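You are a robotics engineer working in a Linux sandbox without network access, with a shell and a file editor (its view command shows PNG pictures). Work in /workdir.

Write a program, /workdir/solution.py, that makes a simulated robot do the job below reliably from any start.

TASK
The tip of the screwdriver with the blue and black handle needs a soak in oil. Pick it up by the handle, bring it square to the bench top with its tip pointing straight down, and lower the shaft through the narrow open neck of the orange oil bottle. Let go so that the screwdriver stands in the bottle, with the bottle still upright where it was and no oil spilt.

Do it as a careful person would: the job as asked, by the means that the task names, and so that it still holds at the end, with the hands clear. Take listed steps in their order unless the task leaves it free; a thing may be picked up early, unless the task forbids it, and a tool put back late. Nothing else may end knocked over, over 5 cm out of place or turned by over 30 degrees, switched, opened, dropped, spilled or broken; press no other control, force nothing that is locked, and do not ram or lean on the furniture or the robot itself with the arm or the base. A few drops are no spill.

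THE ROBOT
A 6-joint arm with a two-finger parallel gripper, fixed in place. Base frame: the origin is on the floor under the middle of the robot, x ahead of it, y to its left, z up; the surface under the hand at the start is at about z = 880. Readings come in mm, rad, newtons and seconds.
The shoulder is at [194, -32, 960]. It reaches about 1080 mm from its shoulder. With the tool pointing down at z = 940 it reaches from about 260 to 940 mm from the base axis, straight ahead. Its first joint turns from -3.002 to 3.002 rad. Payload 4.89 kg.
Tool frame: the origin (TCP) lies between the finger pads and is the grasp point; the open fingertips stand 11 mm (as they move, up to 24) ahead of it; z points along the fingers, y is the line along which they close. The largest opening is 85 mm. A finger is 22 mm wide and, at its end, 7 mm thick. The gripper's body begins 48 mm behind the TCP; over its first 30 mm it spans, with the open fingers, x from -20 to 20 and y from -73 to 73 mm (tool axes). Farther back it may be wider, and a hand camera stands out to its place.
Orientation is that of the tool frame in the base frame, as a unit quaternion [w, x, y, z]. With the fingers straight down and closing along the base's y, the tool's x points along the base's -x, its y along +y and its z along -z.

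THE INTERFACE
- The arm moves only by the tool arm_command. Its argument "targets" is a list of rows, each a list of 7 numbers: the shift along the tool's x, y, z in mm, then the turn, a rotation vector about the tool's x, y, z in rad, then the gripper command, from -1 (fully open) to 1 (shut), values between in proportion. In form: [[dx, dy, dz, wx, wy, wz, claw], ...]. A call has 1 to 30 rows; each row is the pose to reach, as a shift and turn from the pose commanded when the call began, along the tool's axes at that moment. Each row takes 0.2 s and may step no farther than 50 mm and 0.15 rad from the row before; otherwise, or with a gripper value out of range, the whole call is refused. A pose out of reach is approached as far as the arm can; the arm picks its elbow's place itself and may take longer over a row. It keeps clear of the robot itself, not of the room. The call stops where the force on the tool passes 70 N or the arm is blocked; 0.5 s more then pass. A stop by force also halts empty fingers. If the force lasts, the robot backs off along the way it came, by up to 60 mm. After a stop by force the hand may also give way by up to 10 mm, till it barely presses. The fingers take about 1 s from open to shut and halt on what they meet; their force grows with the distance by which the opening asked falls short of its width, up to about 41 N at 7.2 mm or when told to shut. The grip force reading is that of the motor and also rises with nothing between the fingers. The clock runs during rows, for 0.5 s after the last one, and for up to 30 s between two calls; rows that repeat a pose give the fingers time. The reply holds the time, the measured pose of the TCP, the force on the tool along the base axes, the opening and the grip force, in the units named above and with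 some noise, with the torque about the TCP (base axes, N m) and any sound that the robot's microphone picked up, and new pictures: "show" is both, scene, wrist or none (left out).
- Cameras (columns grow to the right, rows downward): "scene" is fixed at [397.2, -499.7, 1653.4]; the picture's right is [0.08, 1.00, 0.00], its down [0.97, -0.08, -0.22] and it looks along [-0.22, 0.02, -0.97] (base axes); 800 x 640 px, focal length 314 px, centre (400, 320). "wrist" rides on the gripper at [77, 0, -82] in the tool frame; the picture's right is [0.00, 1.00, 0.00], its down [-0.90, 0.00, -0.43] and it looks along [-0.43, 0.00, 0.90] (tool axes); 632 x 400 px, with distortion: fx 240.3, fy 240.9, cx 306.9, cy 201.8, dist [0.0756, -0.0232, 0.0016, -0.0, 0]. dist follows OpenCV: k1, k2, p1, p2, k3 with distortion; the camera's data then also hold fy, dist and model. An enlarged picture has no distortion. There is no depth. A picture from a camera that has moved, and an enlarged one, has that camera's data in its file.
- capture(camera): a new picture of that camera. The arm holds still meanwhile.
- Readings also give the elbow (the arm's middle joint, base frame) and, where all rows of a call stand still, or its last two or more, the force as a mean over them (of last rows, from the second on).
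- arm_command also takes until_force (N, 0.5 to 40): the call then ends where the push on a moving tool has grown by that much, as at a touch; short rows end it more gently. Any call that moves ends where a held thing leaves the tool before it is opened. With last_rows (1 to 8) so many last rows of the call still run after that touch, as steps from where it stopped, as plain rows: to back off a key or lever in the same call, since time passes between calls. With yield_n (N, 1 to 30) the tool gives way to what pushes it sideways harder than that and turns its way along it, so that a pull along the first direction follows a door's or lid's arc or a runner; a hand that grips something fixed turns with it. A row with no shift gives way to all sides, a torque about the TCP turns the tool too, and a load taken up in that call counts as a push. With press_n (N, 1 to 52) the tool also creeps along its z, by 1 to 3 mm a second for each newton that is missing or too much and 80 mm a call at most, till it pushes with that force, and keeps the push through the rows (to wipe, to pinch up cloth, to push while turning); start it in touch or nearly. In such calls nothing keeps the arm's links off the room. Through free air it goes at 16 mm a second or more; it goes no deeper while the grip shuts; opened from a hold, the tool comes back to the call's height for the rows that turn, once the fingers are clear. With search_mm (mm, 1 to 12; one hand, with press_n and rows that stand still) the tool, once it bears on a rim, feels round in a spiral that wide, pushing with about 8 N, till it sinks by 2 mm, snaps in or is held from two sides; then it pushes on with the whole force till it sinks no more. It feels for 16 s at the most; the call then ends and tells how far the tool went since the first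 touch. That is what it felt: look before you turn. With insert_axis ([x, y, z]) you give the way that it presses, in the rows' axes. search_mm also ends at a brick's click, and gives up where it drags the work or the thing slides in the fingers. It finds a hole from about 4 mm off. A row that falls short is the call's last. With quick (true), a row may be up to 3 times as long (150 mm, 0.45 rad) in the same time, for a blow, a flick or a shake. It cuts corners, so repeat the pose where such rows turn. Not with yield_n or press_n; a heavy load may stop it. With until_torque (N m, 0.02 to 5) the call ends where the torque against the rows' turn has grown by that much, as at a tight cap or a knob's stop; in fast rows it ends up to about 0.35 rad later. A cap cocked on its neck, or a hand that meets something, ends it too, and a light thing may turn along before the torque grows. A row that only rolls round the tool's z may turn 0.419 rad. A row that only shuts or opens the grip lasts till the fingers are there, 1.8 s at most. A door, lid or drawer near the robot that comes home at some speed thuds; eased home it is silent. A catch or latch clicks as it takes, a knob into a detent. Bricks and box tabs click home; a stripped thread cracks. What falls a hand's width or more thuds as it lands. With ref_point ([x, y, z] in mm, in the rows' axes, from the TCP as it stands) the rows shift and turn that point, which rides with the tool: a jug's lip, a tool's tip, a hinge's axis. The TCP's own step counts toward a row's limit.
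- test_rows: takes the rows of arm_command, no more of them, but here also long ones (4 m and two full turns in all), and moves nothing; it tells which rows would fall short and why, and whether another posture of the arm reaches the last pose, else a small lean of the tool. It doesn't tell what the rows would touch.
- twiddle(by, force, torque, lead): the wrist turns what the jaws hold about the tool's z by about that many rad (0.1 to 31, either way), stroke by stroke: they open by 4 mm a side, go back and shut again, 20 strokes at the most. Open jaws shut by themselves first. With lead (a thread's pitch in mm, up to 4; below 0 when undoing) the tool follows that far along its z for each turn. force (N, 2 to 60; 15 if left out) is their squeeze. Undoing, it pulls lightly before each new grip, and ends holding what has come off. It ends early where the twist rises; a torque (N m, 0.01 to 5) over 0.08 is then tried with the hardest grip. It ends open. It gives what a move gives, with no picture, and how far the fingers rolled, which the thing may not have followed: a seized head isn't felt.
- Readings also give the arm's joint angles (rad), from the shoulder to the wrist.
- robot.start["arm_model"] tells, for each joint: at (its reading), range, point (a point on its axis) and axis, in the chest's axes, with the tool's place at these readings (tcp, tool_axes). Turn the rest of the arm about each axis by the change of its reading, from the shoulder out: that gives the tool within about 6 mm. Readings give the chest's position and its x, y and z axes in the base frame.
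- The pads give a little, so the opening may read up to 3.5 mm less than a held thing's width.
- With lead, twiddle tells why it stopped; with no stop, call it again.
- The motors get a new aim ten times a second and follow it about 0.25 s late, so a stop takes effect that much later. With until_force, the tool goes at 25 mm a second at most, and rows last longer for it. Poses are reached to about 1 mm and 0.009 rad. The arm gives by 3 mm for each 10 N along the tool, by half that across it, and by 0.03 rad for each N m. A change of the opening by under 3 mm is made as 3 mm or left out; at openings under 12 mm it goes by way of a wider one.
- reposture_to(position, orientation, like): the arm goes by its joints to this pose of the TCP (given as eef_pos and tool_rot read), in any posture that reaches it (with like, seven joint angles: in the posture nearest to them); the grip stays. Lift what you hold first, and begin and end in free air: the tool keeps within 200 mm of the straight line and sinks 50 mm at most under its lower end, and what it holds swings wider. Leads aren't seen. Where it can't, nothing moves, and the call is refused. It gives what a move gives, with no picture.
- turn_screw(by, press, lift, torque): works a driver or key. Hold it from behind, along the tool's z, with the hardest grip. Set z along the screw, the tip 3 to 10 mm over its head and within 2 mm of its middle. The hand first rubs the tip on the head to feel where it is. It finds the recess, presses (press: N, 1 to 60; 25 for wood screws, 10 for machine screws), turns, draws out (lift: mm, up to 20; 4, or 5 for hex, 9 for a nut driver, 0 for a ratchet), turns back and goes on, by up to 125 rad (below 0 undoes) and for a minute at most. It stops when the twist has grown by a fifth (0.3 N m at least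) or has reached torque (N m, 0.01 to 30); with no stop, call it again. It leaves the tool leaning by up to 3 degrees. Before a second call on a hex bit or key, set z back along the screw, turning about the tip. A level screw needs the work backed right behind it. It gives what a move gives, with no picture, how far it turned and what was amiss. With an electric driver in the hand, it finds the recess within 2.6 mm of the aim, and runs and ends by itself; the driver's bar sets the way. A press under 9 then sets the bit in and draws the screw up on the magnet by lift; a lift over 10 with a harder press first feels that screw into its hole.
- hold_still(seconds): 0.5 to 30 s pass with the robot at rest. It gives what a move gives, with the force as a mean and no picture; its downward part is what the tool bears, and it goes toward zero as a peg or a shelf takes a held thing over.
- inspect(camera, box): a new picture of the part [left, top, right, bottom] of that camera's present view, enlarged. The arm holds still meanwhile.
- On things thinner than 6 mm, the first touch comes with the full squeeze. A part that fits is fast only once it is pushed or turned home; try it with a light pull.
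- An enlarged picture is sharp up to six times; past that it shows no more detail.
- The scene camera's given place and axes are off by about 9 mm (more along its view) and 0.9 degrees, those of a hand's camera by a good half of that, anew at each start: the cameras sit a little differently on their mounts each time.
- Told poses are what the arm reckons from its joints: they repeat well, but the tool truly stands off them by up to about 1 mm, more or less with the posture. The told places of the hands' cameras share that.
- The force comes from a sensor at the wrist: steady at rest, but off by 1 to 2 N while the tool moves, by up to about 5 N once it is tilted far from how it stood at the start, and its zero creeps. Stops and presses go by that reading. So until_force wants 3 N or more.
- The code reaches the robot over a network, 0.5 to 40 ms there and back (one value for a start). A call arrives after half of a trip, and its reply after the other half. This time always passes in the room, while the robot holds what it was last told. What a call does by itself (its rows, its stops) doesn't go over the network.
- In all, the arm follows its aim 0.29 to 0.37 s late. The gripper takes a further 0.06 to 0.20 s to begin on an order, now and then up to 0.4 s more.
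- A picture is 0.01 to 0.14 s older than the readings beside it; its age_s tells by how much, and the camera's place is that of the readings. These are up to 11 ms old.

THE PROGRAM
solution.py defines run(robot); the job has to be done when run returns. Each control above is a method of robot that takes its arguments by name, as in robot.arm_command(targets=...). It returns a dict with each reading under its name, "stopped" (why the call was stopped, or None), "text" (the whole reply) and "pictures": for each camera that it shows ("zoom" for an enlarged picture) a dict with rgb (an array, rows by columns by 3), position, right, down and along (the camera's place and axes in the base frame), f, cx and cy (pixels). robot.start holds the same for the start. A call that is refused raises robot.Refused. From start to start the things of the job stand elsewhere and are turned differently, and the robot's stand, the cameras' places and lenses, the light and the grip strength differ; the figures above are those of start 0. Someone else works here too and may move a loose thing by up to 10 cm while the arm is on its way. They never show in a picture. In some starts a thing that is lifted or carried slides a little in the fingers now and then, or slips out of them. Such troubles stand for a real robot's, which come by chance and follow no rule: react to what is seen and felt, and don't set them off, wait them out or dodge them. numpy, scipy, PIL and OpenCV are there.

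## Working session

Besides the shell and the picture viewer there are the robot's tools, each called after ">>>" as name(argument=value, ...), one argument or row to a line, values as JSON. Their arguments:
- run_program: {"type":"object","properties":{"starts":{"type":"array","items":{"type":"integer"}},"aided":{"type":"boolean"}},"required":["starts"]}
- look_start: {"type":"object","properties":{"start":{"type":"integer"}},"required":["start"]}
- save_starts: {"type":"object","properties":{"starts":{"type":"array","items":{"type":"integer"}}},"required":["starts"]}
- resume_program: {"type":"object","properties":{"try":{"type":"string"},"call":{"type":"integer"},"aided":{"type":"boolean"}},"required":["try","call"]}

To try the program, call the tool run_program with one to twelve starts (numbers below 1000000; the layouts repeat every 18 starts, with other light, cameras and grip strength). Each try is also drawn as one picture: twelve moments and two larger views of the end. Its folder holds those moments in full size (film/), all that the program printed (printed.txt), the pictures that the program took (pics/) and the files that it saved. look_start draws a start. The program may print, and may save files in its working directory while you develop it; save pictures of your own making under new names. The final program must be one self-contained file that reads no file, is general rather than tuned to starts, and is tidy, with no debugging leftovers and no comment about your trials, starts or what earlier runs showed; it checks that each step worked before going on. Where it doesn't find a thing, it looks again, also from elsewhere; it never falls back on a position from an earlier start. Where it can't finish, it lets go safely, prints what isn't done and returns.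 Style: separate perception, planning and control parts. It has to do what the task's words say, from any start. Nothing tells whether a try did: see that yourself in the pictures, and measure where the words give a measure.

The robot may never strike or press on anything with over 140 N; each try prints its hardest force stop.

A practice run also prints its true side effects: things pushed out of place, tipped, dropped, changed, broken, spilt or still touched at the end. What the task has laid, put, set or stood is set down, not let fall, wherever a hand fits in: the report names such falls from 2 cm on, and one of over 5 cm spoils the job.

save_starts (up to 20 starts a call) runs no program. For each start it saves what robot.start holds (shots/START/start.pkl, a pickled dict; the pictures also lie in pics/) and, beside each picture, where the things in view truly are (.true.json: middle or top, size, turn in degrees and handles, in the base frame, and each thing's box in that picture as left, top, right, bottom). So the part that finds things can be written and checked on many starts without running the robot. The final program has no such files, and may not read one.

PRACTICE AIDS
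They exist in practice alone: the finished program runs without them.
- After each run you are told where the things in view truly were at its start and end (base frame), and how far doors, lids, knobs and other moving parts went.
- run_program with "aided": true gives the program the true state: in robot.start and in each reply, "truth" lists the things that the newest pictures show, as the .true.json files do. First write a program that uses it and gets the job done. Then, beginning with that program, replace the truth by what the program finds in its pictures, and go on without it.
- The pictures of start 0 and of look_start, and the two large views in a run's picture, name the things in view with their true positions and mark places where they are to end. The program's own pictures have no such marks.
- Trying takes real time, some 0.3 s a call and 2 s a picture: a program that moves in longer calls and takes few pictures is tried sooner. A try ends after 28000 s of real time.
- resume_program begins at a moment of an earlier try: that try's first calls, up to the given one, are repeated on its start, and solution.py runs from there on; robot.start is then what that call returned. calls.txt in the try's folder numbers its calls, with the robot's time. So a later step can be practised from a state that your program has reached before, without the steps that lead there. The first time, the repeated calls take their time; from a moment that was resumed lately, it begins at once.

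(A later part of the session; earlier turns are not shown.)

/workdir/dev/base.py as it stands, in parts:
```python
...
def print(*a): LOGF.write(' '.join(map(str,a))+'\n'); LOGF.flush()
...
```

View /workdir/m0.jpg

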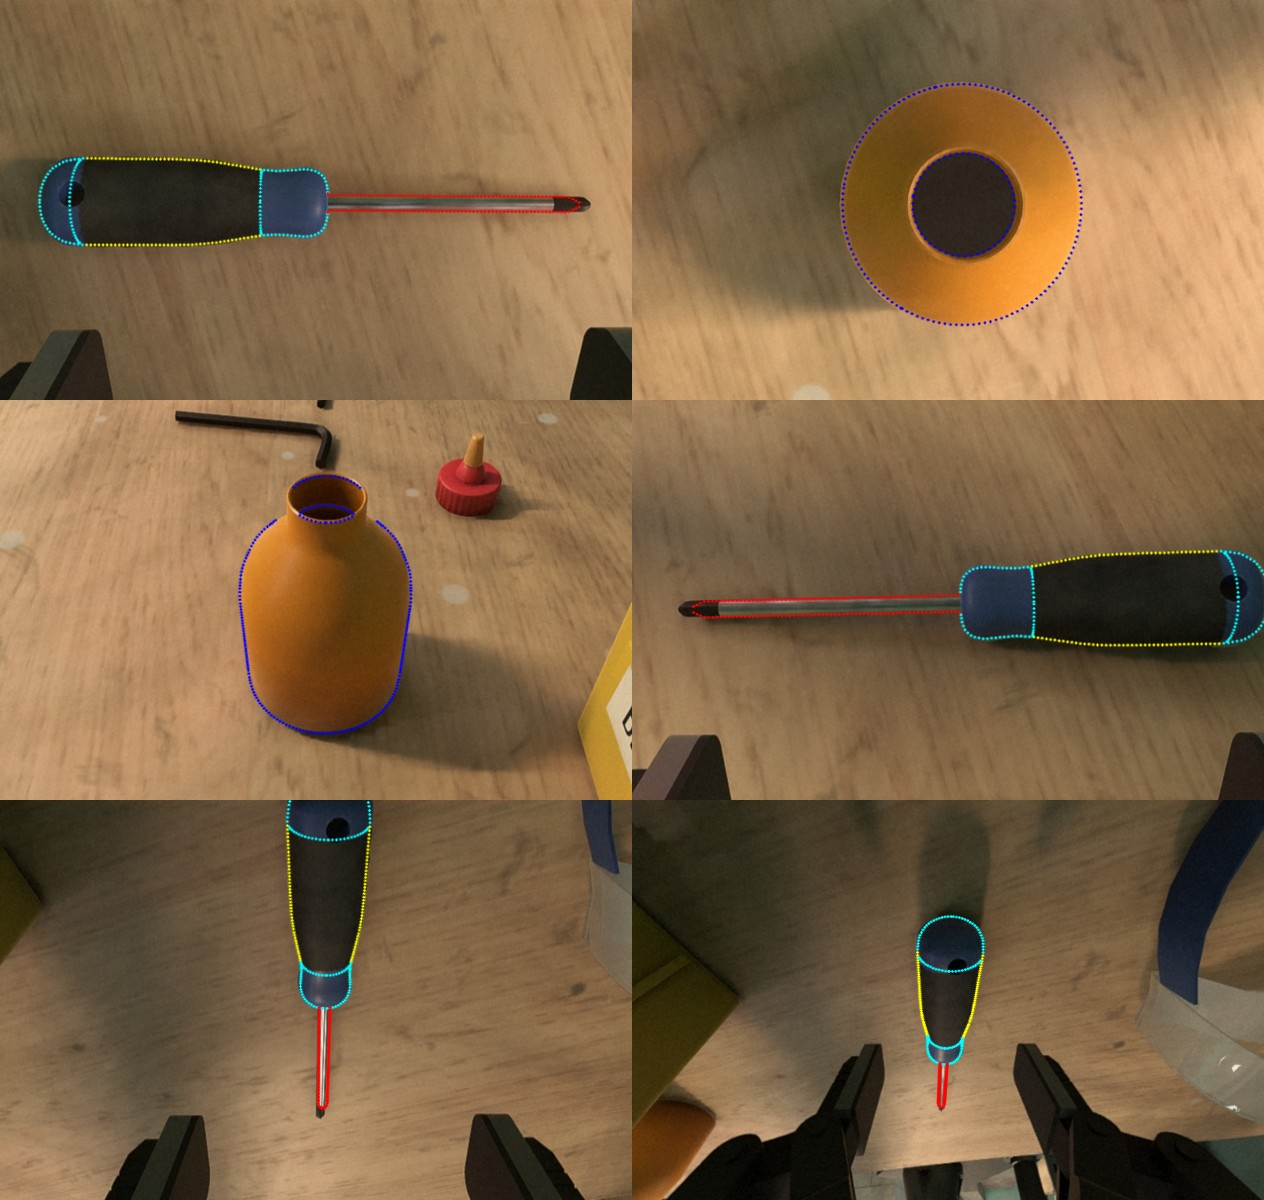

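```bash
cd /workdir && ls && ls src dev runs && cat src/a_common.py src/b_vision.py
```

```text
dev
m0.jpg
m1.jpg
m2.jpg
pics
runs
shots
solution.py
src
start0
summ.py
dev:
base.py
col.py
ex1.py
ex2.py
ex3.py
ex4.py
ex5.py
handprof.py
k1.py
kin.py
mont.py
room.py
sdprof.py
t1.py
util.py

runs:
002_start0
003_start0
004_start0
004_start7
005_start0
006_start0
006_start1
006_start2
006_start3
006_start4
006_start5
006_start6
006_start7
007_start2
007_start5
007_start6
008_start0
008_start20
008_start23
008_start24
008_start4
008_start7

src:
a_common.py
b_vision.py
"""Stand the blue and black screwdriver, tip down, in the orange oil bottle.

The hand takes the handle from above with its camera on the butt side, so that one
picture later shows both the shaft and the bottle's mouth. Lengths are in mm, angles
in rad, and places in the base frame unless a name says otherwise.
"""
from dataclasses import dataclass

import cv2
import numpy as np
from scipy import ndimage
from scipy.spatial.transform import Rotation

# ======================================================================================
# Shapes and geometry
# ======================================================================================

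UP = np.array([0.0, 0.0, 1.0])
BENCH_Z = 880.0

# Outlines as (place along the axis, radius): the screwdriver from its butt, the bottle
# from its foot.
DRIVER_PROFILE = [(0, 0), (0.3, 5), (1.5, 9.3), (4, 12.7), (8, 15.1), (14, 16), (45, 16),
                  (55, 15.8), (63, 15.1), (72, 13.7), (80.5, 12.3), (86, 11.9), (91, 12.2),
                  (97, 12.7), (101, 12.1), (104, 9.9), (105.2, 6.5), (105.5, 3), (106, 2.9),
                  (199, 2.9), (204, 0.5)]
DRIVER_LENGTH = 204.0
BLACK_GRIP = (14.6, 80.5)        # the handle is blue before and after this stretch
HANDLE_LENGTH = 105.5
BALANCE_POINT = 70.0
REST_PITCH = np.radians(3.4)     # lying on the bench, the tip hangs a little
REST_BUTT_HEIGHT = 18.0

BOTTLE_PROFILE = [(0, 0), (0.1, 26), (1.5, 29.5), (5, 31.7), (10, 32), (52, 32), (60, 31),
                  (68, 27.8), (75, 22), (80, 15.5), (82, 13.4), (93.8, 13.2), (94, 12)]
BOTTLE_HEIGHT = 94.0
BOTTLE_RADIUS = 32.0
MOUTH_RADIUS = 12.0
NECK_BOTTOM = 82.0
BOTTLE_FLOOR = 4.0


def unit(v):
    return v / np.linalg.norm(v, axis=-1, keepdims=True)


def turn(rotation_vector):
    return Rotation.from_rotvec(rotation_vector).as_matrix()


def turn_vector(matrix):
    return Rotation.from_matrix(matrix).as_rotvec()


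def heading(yaw):
    """Level unit vector(s) at the given angle(s) from the base's x."""
    return np.stack([np.cos(yaw), np.sin(yaw), np.zeros_like(yaw)], axis=-1)


def yaw_of(v):
    return np.arctan2(v[..., 1], v[..., 0])


def wrap(angle):
    return (angle + np.pi) % (2 * np.pi) - np.pi


def level_distance(a, b):
    return np.linalg.norm((np.asarray(a) - b)[..., :2], axis=-1)


@dataclass
class Pose:
    """Place and axes (as columns) of the tool; both may be stacks of poses."""
    place: np.ndarray
    axes: np.ndarray

    def to_base(self, points):
        return self.place[..., None, :] + points @ np.swapaxes(self.axes, -1, -2)

    def shifted(self, shift):
        return Pose(self.place + shift, self.axes)

    def __getitem__(self, index):
        return Pose(self.place[index], self.axes[index])


@dataclass
class Rod:
    """A round thing: the screwdriver from butt to tip, or the bottle from foot to mouth."""
    origin: np.ndarray
    axis: np.ndarray

    def at(self, along):
        return self.origin + np.multiply.outer(along, self.axis)

    def in_tool(self, tool):
        return Rod(tool.axes.T @ (self.origin - tool.place), tool.axes.T @ self.axis)

    def in_base(self, tool):
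        return Rod(tool.place + tool.axes @ self.origin, tool.axes @ self.axis)


def lying_driver(point, along, yaw, bench_z):
    """The screwdriver at rest on the bench, with its point `along` over `point`."""
    axis = heading(yaw) * np.cos(REST_PITCH) - UP * np.sin(REST_PITCH)
    butt = point - along * axis
    return Rod(np.array([butt[0], butt[1], bench_z + REST_BUTT_HEIGHT]), axis)


# ======================================================================================
# Perception: cameras and outline fitting
# ======================================================================================

BLUE, DARK, ORANGE, SHINY = range(4)     # what tells the inside of an edge from its outside


class View:
    """One picture with its camera, as maps of log colour ratios and log brightness."""

    def __init__(self, picture, camera_shift=0.0):
        self.place = np.asarray(picture["position"], float) + camera_shift
        self.axes = unit(np.array([picture[k] for k in ("right", "down", "along")], float))
        self.focal = np.array([picture["f"], picture.get("fy", picture["f"])])
        self.centre = np.array([picture["cx"], picture["cy"]]) - 0.5
        self.distortion = np.asarray(picture.get("dist", np.zeros(5)), float)
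        self.size = np.array(picture["rgb"].shape[1::-1])
        logs = np.log(cv2.GaussianBlur(picture["rgb"].astype(np.float32), (0, 0), 0.7) + 6)
        self.red = logs[..., 0] - logs[..., 1]
        self.yellow = logs[..., 1] - logs[..., 2]
        self.light = logs.mean(axis=2)
        self.warm = self.red + self.yellow

    def depth(self, points):
        return (points - self.place) @ self.axes[2]

    def project(self, points):
        local = (points - self.place) @ self.axes.T
        flat = local[..., :2] / np.maximum(local[..., 2:], 1.0)
        k1, k2, p1, p2 = self.distortion[:4]
        x, y = flat[..., 0], flat[..., 1]
        r2 = np.minimum(x * x + y * y, 3.0)
        gain = 1 + k1 * r2 + k2 * r2 * r2
        bent = np.stack([x * gain + 2 * p1 * x * y + p2 * (r2 + 2 * x * x),
                         y * gain + p1 * (r2 + 2 * y * y) + 2 * p2 * x * y], axis=-1)
        return bent * self.focal + self.centre

    def shows(self, points, border=0):
        pixels = self.project(points)
        within = (pixels >= border) & (pixels <= self.size - 1 - border)
        return within.all(axis=-1) & (self.depth(points) > 10)

    def point_at_height(self, pixel, z):
        """Where the pixel's ray comes down to the height z, or None if it doesn't."""
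        flat = (np.asarray(pixel, float) - self.centre) / self.focal
        flat = cv2.undistortPoints(flat.reshape(1, 1, 2), np.eye(3), self.distortion).ravel()
        ray = np.append(flat, 1.0) @ self.axes
        if ray[2] > -0.05:
            return None
        return self.place + ray * (z - self.place[2]) / ray[2]

    def read(self, image, pixels):
        return ndimage.map_coordinates(image, [pixels[..., 1], pixels[..., 0]],
                                       output=np.float32, order=1, mode="nearest")

    def box_around(self, points, margin):
        """A box for `inspect` round the points, of this picture's proportions."""
        pixels = self.project(points)
        low, high = pixels.min(axis=0) - margin, pixels.max(axis=0) + margin
        extent = self.size * np.clip(((high - low) / self.size).max(), 1 / 6, 1.0)
        corner = np.clip((low + high - extent) / 2, 0, self.size - extent)
        return [int(v) for v in (*corner, *(corner + extent))]

    def edge_image(self, kind):
        """An image that is higher on the inner side of an edge of that kind."""
        if kind == BLUE:
            return np.clip(-self.warm, -0.45, 0.5)
        if kind == ORANGE:
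            return np.clip(self.yellow, 0.1, 1.0)
        return -self.light


@dataclass
class Edges:
    """Points on a thing's outline, with outward normals across the line of sight."""
    points: np.ndarray
    normals: np.ndarray
    kinds: np.ndarray
    spreads: np.ndarray      # how far the real shape may stray from the model

    def __getitem__(self, index):
        return Edges(*(part[index] for part in vars(self).values()))

    def __add__(self, other):
        return Edges(*map(np.concatenate, zip(vars(self).values(), vars(other).values())))


def make_edges(points, normals, kind, spread):
    count = len(points)
    return Edges(points, normals, np.broadcast_to(kind, count), np.broadcast_to(spread, count))


class Lathe:
    """The outline that a shape of revolution shows to a camera."""

    def __init__(self, profile):
        corners = np.array(profile, float)
        self.along, self.radius = corners.T
        length = np.r_[0, np.cumsum(np.linalg.norm(np.diff(corners, axis=0), axis=1))]
        steps = np.arange(0, length[-1], 0.25)
        curve = np.stack([np.interp(steps, length, c) for c in corners.T], axis=1)
        self.curve = ndimage.gaussian_filter1d(curve, 3, axis=0, mode="nearest")
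        tangent = unit(np.gradient(self.curve, axis=0))
        self.normal = np.stack([-tangent[:, 1], tangent[:, 0]], axis=1)

    def radius_at(self, along):
        return np.interp(along, self.along, self.radius, left=0, right=0)

    @staticmethod
    def spokes(rod, eye, angles):
        """Unit vectors across the axis; angle 0 faces the eye."""
        side = unit(np.cross(rod.axis, eye - rod.origin))
        return np.outer(np.cos(angles), np.cross(side, rod.axis)) + np.outer(np.sin(angles), side)

    def hides(self, rod, eye, points):
        """Whether the shape stands between the eye and each point."""
        probes = points[:, None] + unit(eye - points)[:, None] * np.arange(2, 122, 3.0)[:, None]
        along = (probes - rod.origin) @ rod.axis
        off_axis = np.linalg.norm(probes - rod.at(along), axis=-1)
        return (off_axis < self.radius_at(along) - 0.3).any(axis=1)

    def silhouette(self, rod, eye):
        """Visible points where the line of sight grazes: points, normals, places along."""
        eye_along = (eye - rod.origin) @ rod.axis
        eye_off = np.linalg.norm(eye - rod.at(eye_along)) + 1e-6
        along, radius = self.curve.T
        facing = (self.normal[:, 1] * radius + self.normal[:, 0] * (along - eye_along)) / eye_off
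        cosine = facing / np.maximum(self.normal[:, 1], 1e-6)
        # Walk the grazing line in even steps, whether it runs along the axis or round it.
        angle = np.arccos(np.clip(cosine, -1, 1))
        step = np.hypot(np.diff(angle) * radius[1:], 0.25 * (np.abs(cosine[1:]) < 1))
        walked = np.r_[0, np.cumsum(step + 1e-9)]
        marks = np.arange(0.5, walked[-1], 1.5)
        angle, along, radius, n_along, n_out = (
            np.tile(np.interp(marks, walked, v), 2) for v in (angle, along, radius, *self.normal.T))
        spokes = self.spokes(rod, eye, angle * np.repeat([1, -1], len(marks)))
        points = rod.at(along) + radius[:, None] * spokes
        normals = n_along[:, None] * rod.axis + n_out[:, None] * spokes
        seen = ~self.hides(rod, eye, points)
        return points[seen], normals[seen], along[seen]

    def ring(self, rod, eye, along, radius, outward):
        """A circle round the axis; `outward` is (along the axis, away from it)."""
        spokes = self.spokes(rod, eye, np.arange(0, 2 * np.pi, 1.5 / radius))
        points = rod.at(along) + radius * spokes
        normals = unit(np.cross(np.cross(rod.axis, spokes), points - eye))
        sense = np.sum(normals * (outward[0] * rod.axis + outward[1] * spokes), axis=1)
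        return points, normals * np.sign(sense)[:, None], spokes


DRIVER = Lathe(DRIVER_PROFILE)
BOTTLE = Lathe(BOTTLE_PROFILE)


def driver_edges(rod, eye):
    points, normals, along = DRIVER.silhouette(rod, eye)
    kinds = np.select([along < BLACK_GRIP[0], along < BLACK_GRIP[1], along < HANDLE_LENGTH],
                      [BLUE, DARK, BLUE], SHINY)
    edges = make_edges(points, normals, kinds, np.where(along < BLACK_GRIP[1], 0.9, 0.4))
    for place, sense in zip(BLACK_GRIP, (1, -1)):
        radius = DRIVER.radius_at(place)
        points, normals, spokes = DRIVER.ring(rod, eye, place, radius, (sense, 0))
        seen = (np.sum(spokes * unit(eye - points), axis=1) > 0.2) & ~DRIVER.hides(rod, eye, points)
        edges += make_edges(points[seen], normals[seen], BLUE, 1.2)
    return edges


def bottle_edges(rod, eye):
    """The body's silhouette, and the dark opening that both ends of the neck leave free."""
    points, normals, along = BOTTLE.silhouette(rod, eye)
    clear = ~BOTTLE.hides(rod, 2 * points.mean(axis=0) - eye, points + 1.5 * normals)
    edges = make_edges(points, normals, ORANGE, 0.6)[clear | (along < NECK_BOTTOM - 8)]
    for place, other in ((BOTTLE_HEIGHT, NECK_BOTTOM), (NECK_BOTTOM, BOTTLE_HEIGHT)):
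        points, normals, _ = BOTTLE.ring(rod, eye, place, MOUTH_RADIUS, (0, 1))
        rays = points - eye
        crossing = points + rays * ((other - place) / (rays @ rod.axis))[:, None]
        free = np.linalg.norm(crossing - rod.at(other), axis=1) < MOUTH_RADIUS
        edges += make_edges(points[free], -normals[free], ORANGE, 0.4)
    return edges


def find_edges(view, edges, reach):
    """Search `reach` mm to both sides of each outline point for the picture's own edge.

    Returns the offsets in mm along the normals, and how distinct each edge is (0 to 1).
    """
    pixels = view.project(edges.points)
    across = unit(edges.normals @ view.axes[:2].T)
    per_mm = np.sum((view.project(edges.points + 0.1 * edges.normals) - pixels) * across, axis=1) * 10
    offsets = np.linspace(-reach, reach, 25)
    gap = np.maximum(1.0, per_mm * reach / 12)[:, None, None] * across[:, None]
    line = pixels[:, None] + (offsets * per_mm[:, None])[..., None] * across[:, None]
    sideways = (0.5 * per_mm[:, None] * across[:, ::-1] * [1, -1])[:, None]
    drop = np.zeros(line.shape[:2])
    for kind in np.unique(edges.kinds):
        rows, image = edges.kinds == kind, view.edge_image(kind)
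        for side in (-1, 0, 1):
            spots = (line + side * sideways)[rows]
            drop[rows] += view.read(image, spots - gap[rows]) - view.read(image, spots + gap[rows])
        if kind == SHINY:
            drop[rows] = np.abs(drop[rows])
    drop /= 3
    best = np.argmax((drop * (1 - 0.4 * (offsets / reach) ** 2))[:, 1:-1], axis=1) + 1
    before, peak, after = (drop[np.arange(len(best)), best + k] for k in (-1, 0, 1))
    refine = np.clip((after - before) / (2 * np.maximum(2 * peak - before - after, 1e-6)), -1, 1)
    return offsets[best] + refine * reach / 12, np.clip((peak - 0.04) / 0.12, 0, 1)


def fit_outline(view, outline, rod, pivot, freedom, reaches, frame=np.eye(3)):
    """Move `rod` until its outline lies on the picture's edges.

    `freedom` holds the likely shifts along and turns about the axes of `frame`, the turns
    being about the rod's point `pivot`. Returns the rod and the share of its outline that
    the picture bears out.
    """
    motion, start, support = np.zeros(6), rod, 0.0
    centre = start.at(pivot)
    for reach in reaches:
        edges = outline(rod, view.place)
        edges = edges[view.shows(edges.points, border=2)]
        if len(edges.points) < 15:
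            return rod, 0.0
        offsets, distinct = find_edges(view, edges, reach)
        spreads = np.hypot(edges.spreads, 0.4 * view.depth(edges.points) / view.focal[0])
        levers = np.cross(edges.points - rod.at(pivot), edges.normals)
        slopes = np.hstack([edges.normals @ frame, levers @ frame])
        stiffness = np.diag(8.0 / np.square(freedom))    # neighbouring points share their errors
        step = np.zeros(6)
        for scale in (reach / 2, reach / 4, reach / 6, 0):
            misses = offsets - slopes @ step
            weights = distinct / (spreads ** 2 + scale ** 2)
            weights /= (1 + misses ** 2 / (4 * spreads ** 2 + scale ** 2)) ** 2
            step = np.linalg.solve((slopes.T * weights) @ slopes + stiffness,
                                   (slopes.T * weights) @ offsets - stiffness @ motion)
        motion += step
        axis = turn(frame @ motion[3:]) @ start.axis
        rod = Rod(centre + frame @ motion[:3] - pivot * axis, axis)
        matt = edges.kinds != SHINY
        support = np.mean((distinct * (np.abs(misses) < 2 * spreads))[matt]) if matt.any() else 0.0
    return rod, support
```

```bash
cd /workdir && cat dev/util.py dev/base.py dev/kin.py dev/ex3.py dev/t1.py dev/mont.py
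```

```text
import pickle,json,sys,glob,time
_src=''.join(open(f).read() for f in sorted(glob.glob('/workdir/src/[a-z]_*.py')))
exec(compile(_src,'solution','exec'),globals())
np.set_printoptions(precision=2,suppress=True,linewidth=200)
def draw(pic,view,edges,scale=1,reach=None):
    im=cv2.resize(pic['rgb'][:,:,::-1],None,fx=scale,fy=scale,interpolation=cv2.INTER_CUBIC).copy()
    for e in edges:
        for p,k in zip(view.project(e.points),e.kinds):
            cv2.circle(im,tuple(int(np.clip(v,-1e6,1e6)) for v in ((p+.5)*scale-.5)*16),12,[(255,255,0),(0,255,255),(255,0,0),(0,0,255)][k],-1,cv2.LINE_AA,4)
    return im
def truth_of(s):
    t=json.load(open(f'/workdir/shots/{s%18}/pics/000_scene.true.json'))['things']
    c=np.array(t[0]['centre']); b=np.array(t[1]['centre'])
    return lying_driver(c,102,np.radians(t[0]['yaw']),880),Rod(np.r_[b[:2],880],UP)
def grid(ims,cols,w=632,h=400):
    ims=[cv2.resize(i,(w,h),interpolation=cv2.INTER_AREA) for i in ims]
    while len(ims)%cols: ims.append(ims[0]*0)
    cv2.imwrite('/workdir/m0.jpg',np.vstack([np.hstack(ims[i:i+cols]) for i in range(0,len(ims),cols)]),[1,90])
import numpy as np, pickle, time
from scipy.spatial.transform import Rotation as Rot
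LOGF=open('notes.txt','w')
def print(*a): LOGF.write(' '.join(map(str,a))+'\n'); LOGF.flush()
def quat2R(q): return Rot.from_quat([q[1],q[2],q[3],q[0]]).as_matrix()
class Arm:
    def __init__(s,robot):
        s.r=robot; s.last=robot.start; s.claw=-1.; s.log=[]
    @property
    def p(s): return np.array(s.last['eef_pos'],float)
    @property
    def R(s): return quat2R(s.last['tool_rot'])
    def rows(s,p,R,step=40,turn=0.12):
        d=s.R.T@(np.array(p,float)-s.p); w=Rot.from_matrix(s.R.T@R).as_rotvec()
        n=int(max(1,np.ceil(np.linalg.norm(d)/step),np.ceil(np.linalg.norm(w)/turn)))
        return [[*(d*k/n),*(w*k/n),s.claw] for k in range(1,n+1)]
    def go(s,p,R=None,step=40,turn=0.12,**kw):
        if R is None: R=s.R
        while True:
            rows=s.rows(p,R,step,turn)
            s.last=s.r.arm_command(targets=[[float(x) for x in r] for r in rows[:30]],**kw)
            if len(rows)<=30 or s.last['stopped']: break
        print('go',s.last['t'],s.last['eef_pos'],(s.last['stopped'] or '')[:90],s.last['force'],s.last['opening'])
        return s.last
    def grip(s,c,n=1):
        s.claw=c; s.last=s.r.arm_command(targets=[[0,0,0,0,0,0,c]]*n); print('grip',s.last['opening'],s.last['grip_force'],s.last['force'],s.last['torque'])
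    def snap(s,tag,cam='wrist',box=None):
        r=s.r.capture(camera=cam) if box is None else s.r.inspect(camera=cam,box=[int(b) for b in box])
        pic=list(r['pictures'].values())[0]
        s.log.append(dict(tag=tag,pic=pic,p=s.p,R=s.R,last={k:v for k,v in s.last.items() if k!='pictures'},truth=r.get('truth')))
        pickle.dump(s.log,open('log.pkl','wb'))
        return pic
def proj(pic,P):
    d=np.array(P,float)-pic['position']; x=d@pic['right']/(d@pic['along']); y=d@pic['down']/(d@pic['along'])
    if 'dist' in pic:
        k1,k2,p1,p2,k3=pic['dist']; r2=x*x+y*y; g=1+k1*r2+k2*r2*r2
        x,y=x*g+2*p1*x*y+p2*(r2+2*x*x),y*g+p1*(r2+2*y*y)+2*p2*x*y
    return np.array([pic['cx']+pic['f']*x,pic['cy']+pic.get('fy',pic['f'])*y])
def toolR(yaw,alpha):
    d=np.array([np.cos(yaw),np.sin(yaw),0]); up=np.array([0,0,1.])
    z=d*np.sin(alpha)-up*np.cos(alpha); x=d*np.cos(alpha)+up*np.sin(alpha)
    return np.stack([x,np.cross(z,x),z],1)
def boxat(pic,P,w,h=None):
    h=h or w; c=proj(pic,P); H,W=pic['rgb'].shape[:2]
    l=np.clip(c[0]-w/2,0,W-w); t=np.clip(c[1]-h/2,0,H-h)
    return [l,t,l+w,t+h]
import numpy as np
from scipy.spatial.transform import Rotation
UP=np.array([0.,0.,1.])
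def turn(v): return Rotation.from_rotvec(v).as_matrix()
def turn_vector(R): return Rotation.from_matrix(R).as_rotvec()
class Kinematics:
    def __init__(self,start):
        m=start['arm_model']; A=np.array(start['chest axes'],float).T; o=np.array(start['chest position'],float)
        self.used=[i for i,a in enumerate(m['axis']) if np.linalg.norm(a)>.5]
        self.home=np.array(m['at'])[self.used]; self.limits=np.array(m['range'])[self.used]
        self.points=np.array(m['point'])[self.used]@A.T+o
        ax=np.array(m['axis'])[self.used]@A.T; self.axes=ax/np.linalg.norm(ax,axis=1)[:,None]
        self.tcp=A@np.array(m['tcp'])+o
        self.tool=Rotation.from_matrix(A@np.array(m['tool_axes']).T).as_matrix()
    def forward(self,q):
        turns=turn(self.axes*(q-self.home)[:,None]); R=np.eye(3); t=np.zeros(3); P=[];X=[]
        for p,a,T in zip(self.points,self.axes,turns):
            P.append(R@p+t); X.append(R@a); t=t+R@(p-T@p); R=R@T
        return R@self.tcp+t,R@self.tool,np.array(P),np.array(X)
    def inverse(self,p,R,q):
        q=np.array(q,float)
        for _ in range(60):
            pp,RR,P,X=self.forward(q); e=np.r_[(p-pp)/300,turn_vector(R@RR.T)]
            if np.linalg.norm(e)<1e-3: return q
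            J=np.vstack([np.cross(X,pp-P).T/300,X.T])
            d=np.linalg.solve(J.T@J+1e-4*np.eye(6),J.T@e); q+=d*min(1,.4/np.abs(d).max())
        return None
def grasp_R(yaw,lean):
    d=np.array([np.cos(yaw),np.sin(yaw),0]); z=d*np.sin(lean)-UP*np.cos(lean); x=-d*np.cos(lean)-UP*np.sin(lean)
    return np.stack([x,np.cross(z,x),z],1)
def insert_R(az,lean):
    d=np.array([np.cos(az),np.sin(az),0]); z=d*np.cos(lean)-UP*np.sin(lean); x=UP*np.cos(lean)+d*np.sin(lean)
    return np.stack([x,np.cross(z,x),z],1)
LEAN=np.radians(15); LI=np.radians(18)
def joints(a): return np.array(a.last['joint angles'])[[0,1,3,4,5,6]]
def ik(K,p,R):
    for j5 in (1.5,3.2):
      for j7 in (-2.5,0,2.5):
        q=K.inverse(p,R,[np.arctan2(p[1],p[0]-60)-.3,.2,1.6,j5,1.57,j7])
        if q is not None and 0<q[4]<np.pi and 0<q[2]<2.8 and -1.1<q[3]<4.7: q[5]=(q[5]+np.pi)%(2*np.pi)-np.pi; return q
def follow(a,K,p1,q1,step=30,dq=.1,**kw):
    q0=joints(a); p0=a.p
    n=int(max(2,np.linalg.norm(p1-p0)/step,np.abs(q1-q0).max()/dq,np.linalg.norm((q1-q0)[3:])/dq))+1
    poses=[(p0+(p1-p0)*t,K.forward(q0+(q1-q0)*t)[1]) for t in np.linspace(0,1,n+1)[1:]]
    for i in range(0,n,20):
        rows=[[*map(float,a.R.T@(p-a.p)),*map(float,turn_vector(a.R.T@R)),a.claw] for p,R in poses[i:i+20]]
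        a.last=a.r.arm_command(targets=rows,**kw)
        print('follow',a.last['t'],a.last['eef_pos'],a.last['stopped'],a.last['opening'],a.last.get('sound'))
        if a.claw>0: a.snap('carry')
        if a.last['stopped']: print(a.last['text']); return False
    return True
def run(robot):
    a=Arm(robot); K=Kinematics(robot.start); T={}
    def upd(r):
        for t in r.get('truth') or []: T[t['name']]=t
    def look(tag,cam='wrist',box=None):
        pic=a.snap(tag,cam,box); upd(a.log[-1]); 
        return pic
    def brief():
        sd=T['cross screwdriver']; c=np.array(sd['centre']); h=np.array(sd['handles'][0]); print('  t',a.last['t'],'sd',c,h,'in tool',np.round(a.R.T@(h-a.p),1),np.round(a.R.T@(c-h)/np.linalg.norm(c-h),3),'bottle',T['oil bottle']['centre'],T['oil bottle']['tilt'])
    def state():
        sd=T['cross screwdriver']; return np.array(sd['handles'][0]),np.radians(sd['yaw']),np.array(T['oil bottle']['centre'])
    upd(robot.start); h,yaw,b=state()
    for k,c in enumerate([b,(b+h)/2,h]):
        az=np.arctan2(c[1],c[0]); r=np.hypot(*c[:2]); r=max(r,450)
        p=np.array([r*np.cos(az),r*np.sin(az),1230]); R=grasp_R(az,0)
        follow(a,K,p,ik(K,p,R)); w=look(f'survey{k}'); brief()
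    for it in range(3):
        h,yaw,b=state(); print('handle',h,np.degrees(yaw),'bottle',b)
        for dy in (0,.05,-.05,.1,-.1,.15,-.15):
            R=grasp_R(yaw+dy,LEAN); g=np.r_[h[:2],880+27]; q=ik(K,g+[0,0,130],R); q2=ik(K,g,R)
            if abs(q[5])<3.02 and abs(q2[5])<3.02 and q[5]*q2[5]>-1: break
        a.claw=1-2*62/85
        follow(a,K,g+[0,0,130],q); a.go(g+[0,0,130],R)
        w=look('pre'); look('pre_z',box=boxat(w,T['cross screwdriver']['centre'],316,200))
        if np.linalg.norm(state()[0]-h)<3: break
    a.go(g+[0,0,45],R); w=look('near')
    print('moved?',state())
    a.go(g-[0,0,8],R,step=5,until_force=4); 
    a.go(a.p*[1,1,0]+[0,0,880+26],R)
    look('down')
    a.grip(1,1); a.grip(1,3); look('closed'); look('closed_z',box=[150,150,470,400]); brief()
    a.go(a.p+[0,0,30],R,step=10); w=look('lift'); brief()
    a.go(a.p*[1,1,0]+[0,0,1160],R,step=25); look('lift2'); look('lift2_z',box=[150,150,470,400]); brief()
    h,yaw,b=state(); q0=joints(a); best=None
    for az in np.radians(np.arange(0,360,10)):
        Ri=insert_R(az,LI); qs=[ik(K,np.r_[b[:2],z],Ri) for z in (1160,1040)]
        if any(q is None or abs(q[5])>2.9 or not .45<q[4]<2.7 or q[2]>2.5 or q[1]<-.5 for q in qs) or np.abs(qs[0]-qs[1]).max()>1: continue
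        c=np.abs(qs[0]-q0).sum()+20*max(0,-np.cos(az+np.pi/4)+.0)
        if best is None or c<best[0]: best=(c,az,qs[0],Ri)
    c,az,q,Ri=best; print('az',np.degrees(az),q)
    if not follow(a,K,np.r_[b[:2]-60*np.array([np.cos(az),np.sin(az)]),1170],q): robot.hold_still(seconds=2); look('lost'); look('lost_s','scene'); brief(); return
    for it in range(3):
        look('hover_s','scene'); w=look('hover'); sd=T['cross screwdriver']; print(a.last['opening'],a.last['force'])
        c=np.array(sd['centre']); d=c-sd['handles'][0]; d/=np.linalg.norm(d); dn=a.R[:,2]-d*(d@a.R[:,2]); dn/=np.linalg.norm(dn); tip=c+102*d+9.2*dn; b=state()[2]
        print('in tool',np.round(a.R.T@(np.array(sd['handles'][0])-a.p),1),np.round(a.R.T@d,3),'b',b)
        if it==2: break
        a.go(a.p+np.r_[b[:2],974+25]-tip,Ri)
    look('hover_z',box=[230,300,388,400]); look('hover_z2',box=[150,150,470,400])
    a.go(a.p-[0,0,45],Ri,step=4,until_force=4); look('in1'); look('in1_z',box=[230,300,388,400]); brief()
    if a.last['stopped']: return
    a.go(a.p-[0,0,62],Ri,step=4,until_force=4); look('in2'); look('in2_z',box=[150,150,470,400]); brief()
    a.go(a.p-[0,0,25],Ri,step=1,until_force=3); look('in3'); brief()
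    print(robot.hold_still(seconds=.5)['force'])
    a.grip(1-2*40/85,3); look('open1'); a.grip(-1,3); look('open2'); brief()
    a.go(a.p-Ri[:,2]*90,Ri,step=15); look('end'); s=look('end_s','scene'); look('end_sz','scene',boxat(s,b+[0,0,60],160,128)); brief()
    print(' '*900)
exec(open('dev/util.py').read())
ims=[]
d0,b0=truth_of(0)
for run,tags in (('002',['sd_top_z','b_top_z','b_side_z','b_side']),('005',['lie0z','lie1z','lie2z']),('006',['survey0','survey1','survey2','pre','pre_z','near','down'])):
    L={e['tag']:e for e in pickle.load(open(f'runs/{run}_start0/log.pkl','rb'))}
    for t in tags:
        e=L[t]; v=View(e['pic'])
        for name,fn,rod,piv,fr in (('sd',driver_edges,d0,70,[20,20,20,.03,.03,.1]),('b',bottle_edges,b0,60,[20,20,20,.002,.002,.002])):
            if t.startswith('survey') or (name=='b')==t.startswith('b_'):
                t0=time.time(); r,sup=fit_outline(v,fn,rod,piv,fr,[12,10,8,5,3,2,2])
                print(t,name,'camera shift in tool',e['R'].T@(rod.at(piv)-r.at(piv)),'axis',np.degrees([yaw_of(r.axis),np.arcsin(r.axis[2])]),round(sup,2),round(time.time()-t0,2))
                if t in('sd_top_z','b_top_z','b_side_z','lie2z','pre_z','near'): ims.append(draw(e['pic'],v,[fn(r,v.place)]))
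grid(ims,2)
import pickle,cv2,numpy as np,sys
L=pickle.load(open(sys.argv[1]+'/log.pkl','rb'))
cols=int(sys.argv[2]); ims=[]
for t in sys.argv[3:]:
    name,_,k=t.partition(':'); es=[e for e in L if e['tag']==name]; e=es[int(k or -1)]
    im=cv2.resize(e['pic']['rgb'][:,:,::-1],(632,400)).copy(); cv2.putText(im,t,(5,15),0,.5,(0,255,255)); ims.append(im)
while len(ims)%cols: ims.append(ims[0]*0)
cv2.imwrite('m0.jpg',np.vstack([np.hstack(ims[i:i+cols]) for i in range(0,len(ims),cols)]),[1,90])
```

```bash
cd /workdir && python dev/mont.py runs/006_start0 2 survey0 survey2 pre near closed hover && python -c "
import pickle,numpy as np
s=pickle.load(open('shots/0/start.pkl','rb'))
print({k:v for k,v in s.items() if k not in('pictures','text')})
print({k:v for k,v in s['pictures']['wrist'].items() if k!='rgb'})
"; cat shots/0/pics/000_scene.true.json | head -c 2500; cat dev/handprof.py
```

```text
{'stopped': None, 't': 0.0, 'eef_pos': [75.7, -513.4, 1262.2], 'tool_rot': [0.0, -0.001, 1.0, 0.0], 'force': [0.0, 0.0, 0.0], 'torque': [0.0, 0.0, 0.0], 'opening': 85.1, 'grip_force': 0.1, 'joint angles': [-1.805, 0.054, 0.0, 1.208, 1.26, 1.571, -1.805], 'elbow': [62.1, -24.2, 1384.1], 'chest position': [0.1, -0.0, 960.0], 'chest axes': [[1.0, 0.0004, 0.0], [-0.0004, 1.0, 0.0], [0.0, 0.0, 1.0]], 'arm_model': {'at': [-1.80484, 0.05341, 0.0, 1.20707, 1.26065, 1.57132, -1.80537], 'range': [[-2.96706, 2.96706], [-1.65806, 1.95477], [0.0, 0.0], [0.03491, 2.86234], [-1.15192, 4.76475], [-2.96706, 2.96706], [-3.05433, 3.05433]], 'point': [[60.0, 0.0, 0.0], [194.2, -32.0, 0.0], [194.2, -32.0, 0.0], [61.5, -23.7, 424.4], [-25.0, -386.8, 544.1], [98.5, -416.3, 544.1], [75.3, -513.5, 444.1]], 'axis': [[0.0, 0.0, 1.0], [0.9728, -0.2318, 0.0], [0.0, 0.0, 0.0], [0.9728, -0.2318, 0.0], [-0.9728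, 0.2318, 0.0], [0.2318, 0.9728, -0.0001], [-0.0005, 0.0, -1.0]], 'slides': [False, False, False, False, False, False, False], 'tcp': [75.2, -513.5, 302.1], 'tool_axes': [[-1.0, -0.0006, 0.0005], [-0.0006, 1.0, 0.0], [-0.0005, 0.0, -1.0]]}}
{'position': array([-1.0000e+00, -5.1340e+02,  1.3443e+03]), 'right': array([-0.0037,  1.    , -0.0011]), 'down': array([0.903 , 0.0038, 0.4297]), 'along': array([ 4.297e-01,  6.000e-04, -9.030e-01]), 'f': 240.3, 'cx': 306.9, 'cy': 201.8, 'fy': 240.9, 'dist': array([ 0.0756, -0.0232,  0.0016, -0.    ,  0.    ]), 'model': 'radial', 'age_s': 0.036}
{"time_s": 0.0, "things": [{"name": "cross screwdriver", "centre": [328.0, -517.0, 895.0], "size": [204.0, 34.0, 31.0], "yaw": 119.0, "tilt": 0, "foot_top_z": [880.0, 911.0], "handles": [[355.0, -566.0, 895.0]], "box": [354, 336, 427, 387]}, {"name": "oil bottle", "centre": [507.0, -299.0, 927.0], "size": [66.0, 64.0, 94.0], "yaw": 129.0, "tilt": 0, "foot_top_z": [880.0, 974.0], "box": [477, 414, 513, 447]}, {"name": "safety goggles", "centre": [224.0, -691.0, 917.0], "size": [164.0, 159.0, 76.0], "yaw": -135.0, "tilt": 1, "foot_top_z": [879.0, 956.0], "box": [282, 284, 354, 358]}]}import pickle,cv2,numpy as np,sys
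sys.path.insert(0,'dev')
from base import proj
L={e['tag']:e for e in pickle.load(open('runs/003_start0/log.pkl','rb'))}
out=[]
for tag in ('side_open','side_32'):
    e=L[tag];p=e['pic']
    Z,X=np.meshgrid(np.arange(-260,60,.4),np.arange(120,-120,-.4))
    P=e['p']+X[...,None]*e['R'][:,0]+Z[...,None]*e['R'][:,2]-p['position']
    z=P@p['along']; x=p['cx']+p['f']*(P@p['right'])/z; y=p['cy']+p['f']*(P@p['down'])/z
    im=cv2.remap(p['rgb'][:,:,::-1].copy(),x.astype('f4'),y.astype('f4'),cv2.INTER_LINEAR)
    im=(255*(im/255.)**.6).astype('u1')
    for zz in range(-240,60,40): cv2.line(im,(int((zz+260)/.4),0),(int((zz+260)/.4),600),(255,255,255),1); cv2.putText(im,str(zz),(int((zz+260)/.4),12),0,.4,(0,0,255))
    for xx in range(-80,120,40): cv2.line(im,(0,int((120-xx)/.4)),(800,int((120-xx)/.4)),(255,255,255),1); cv2.putText(im,str(xx),(0,int((120-xx)/.4)),0,.4,(0,0,255))
    out.append(im); print(e['R'].T@(p['position']-e['p']))
cv2.imwrite('m0.jpg',np.hstack(out))
```

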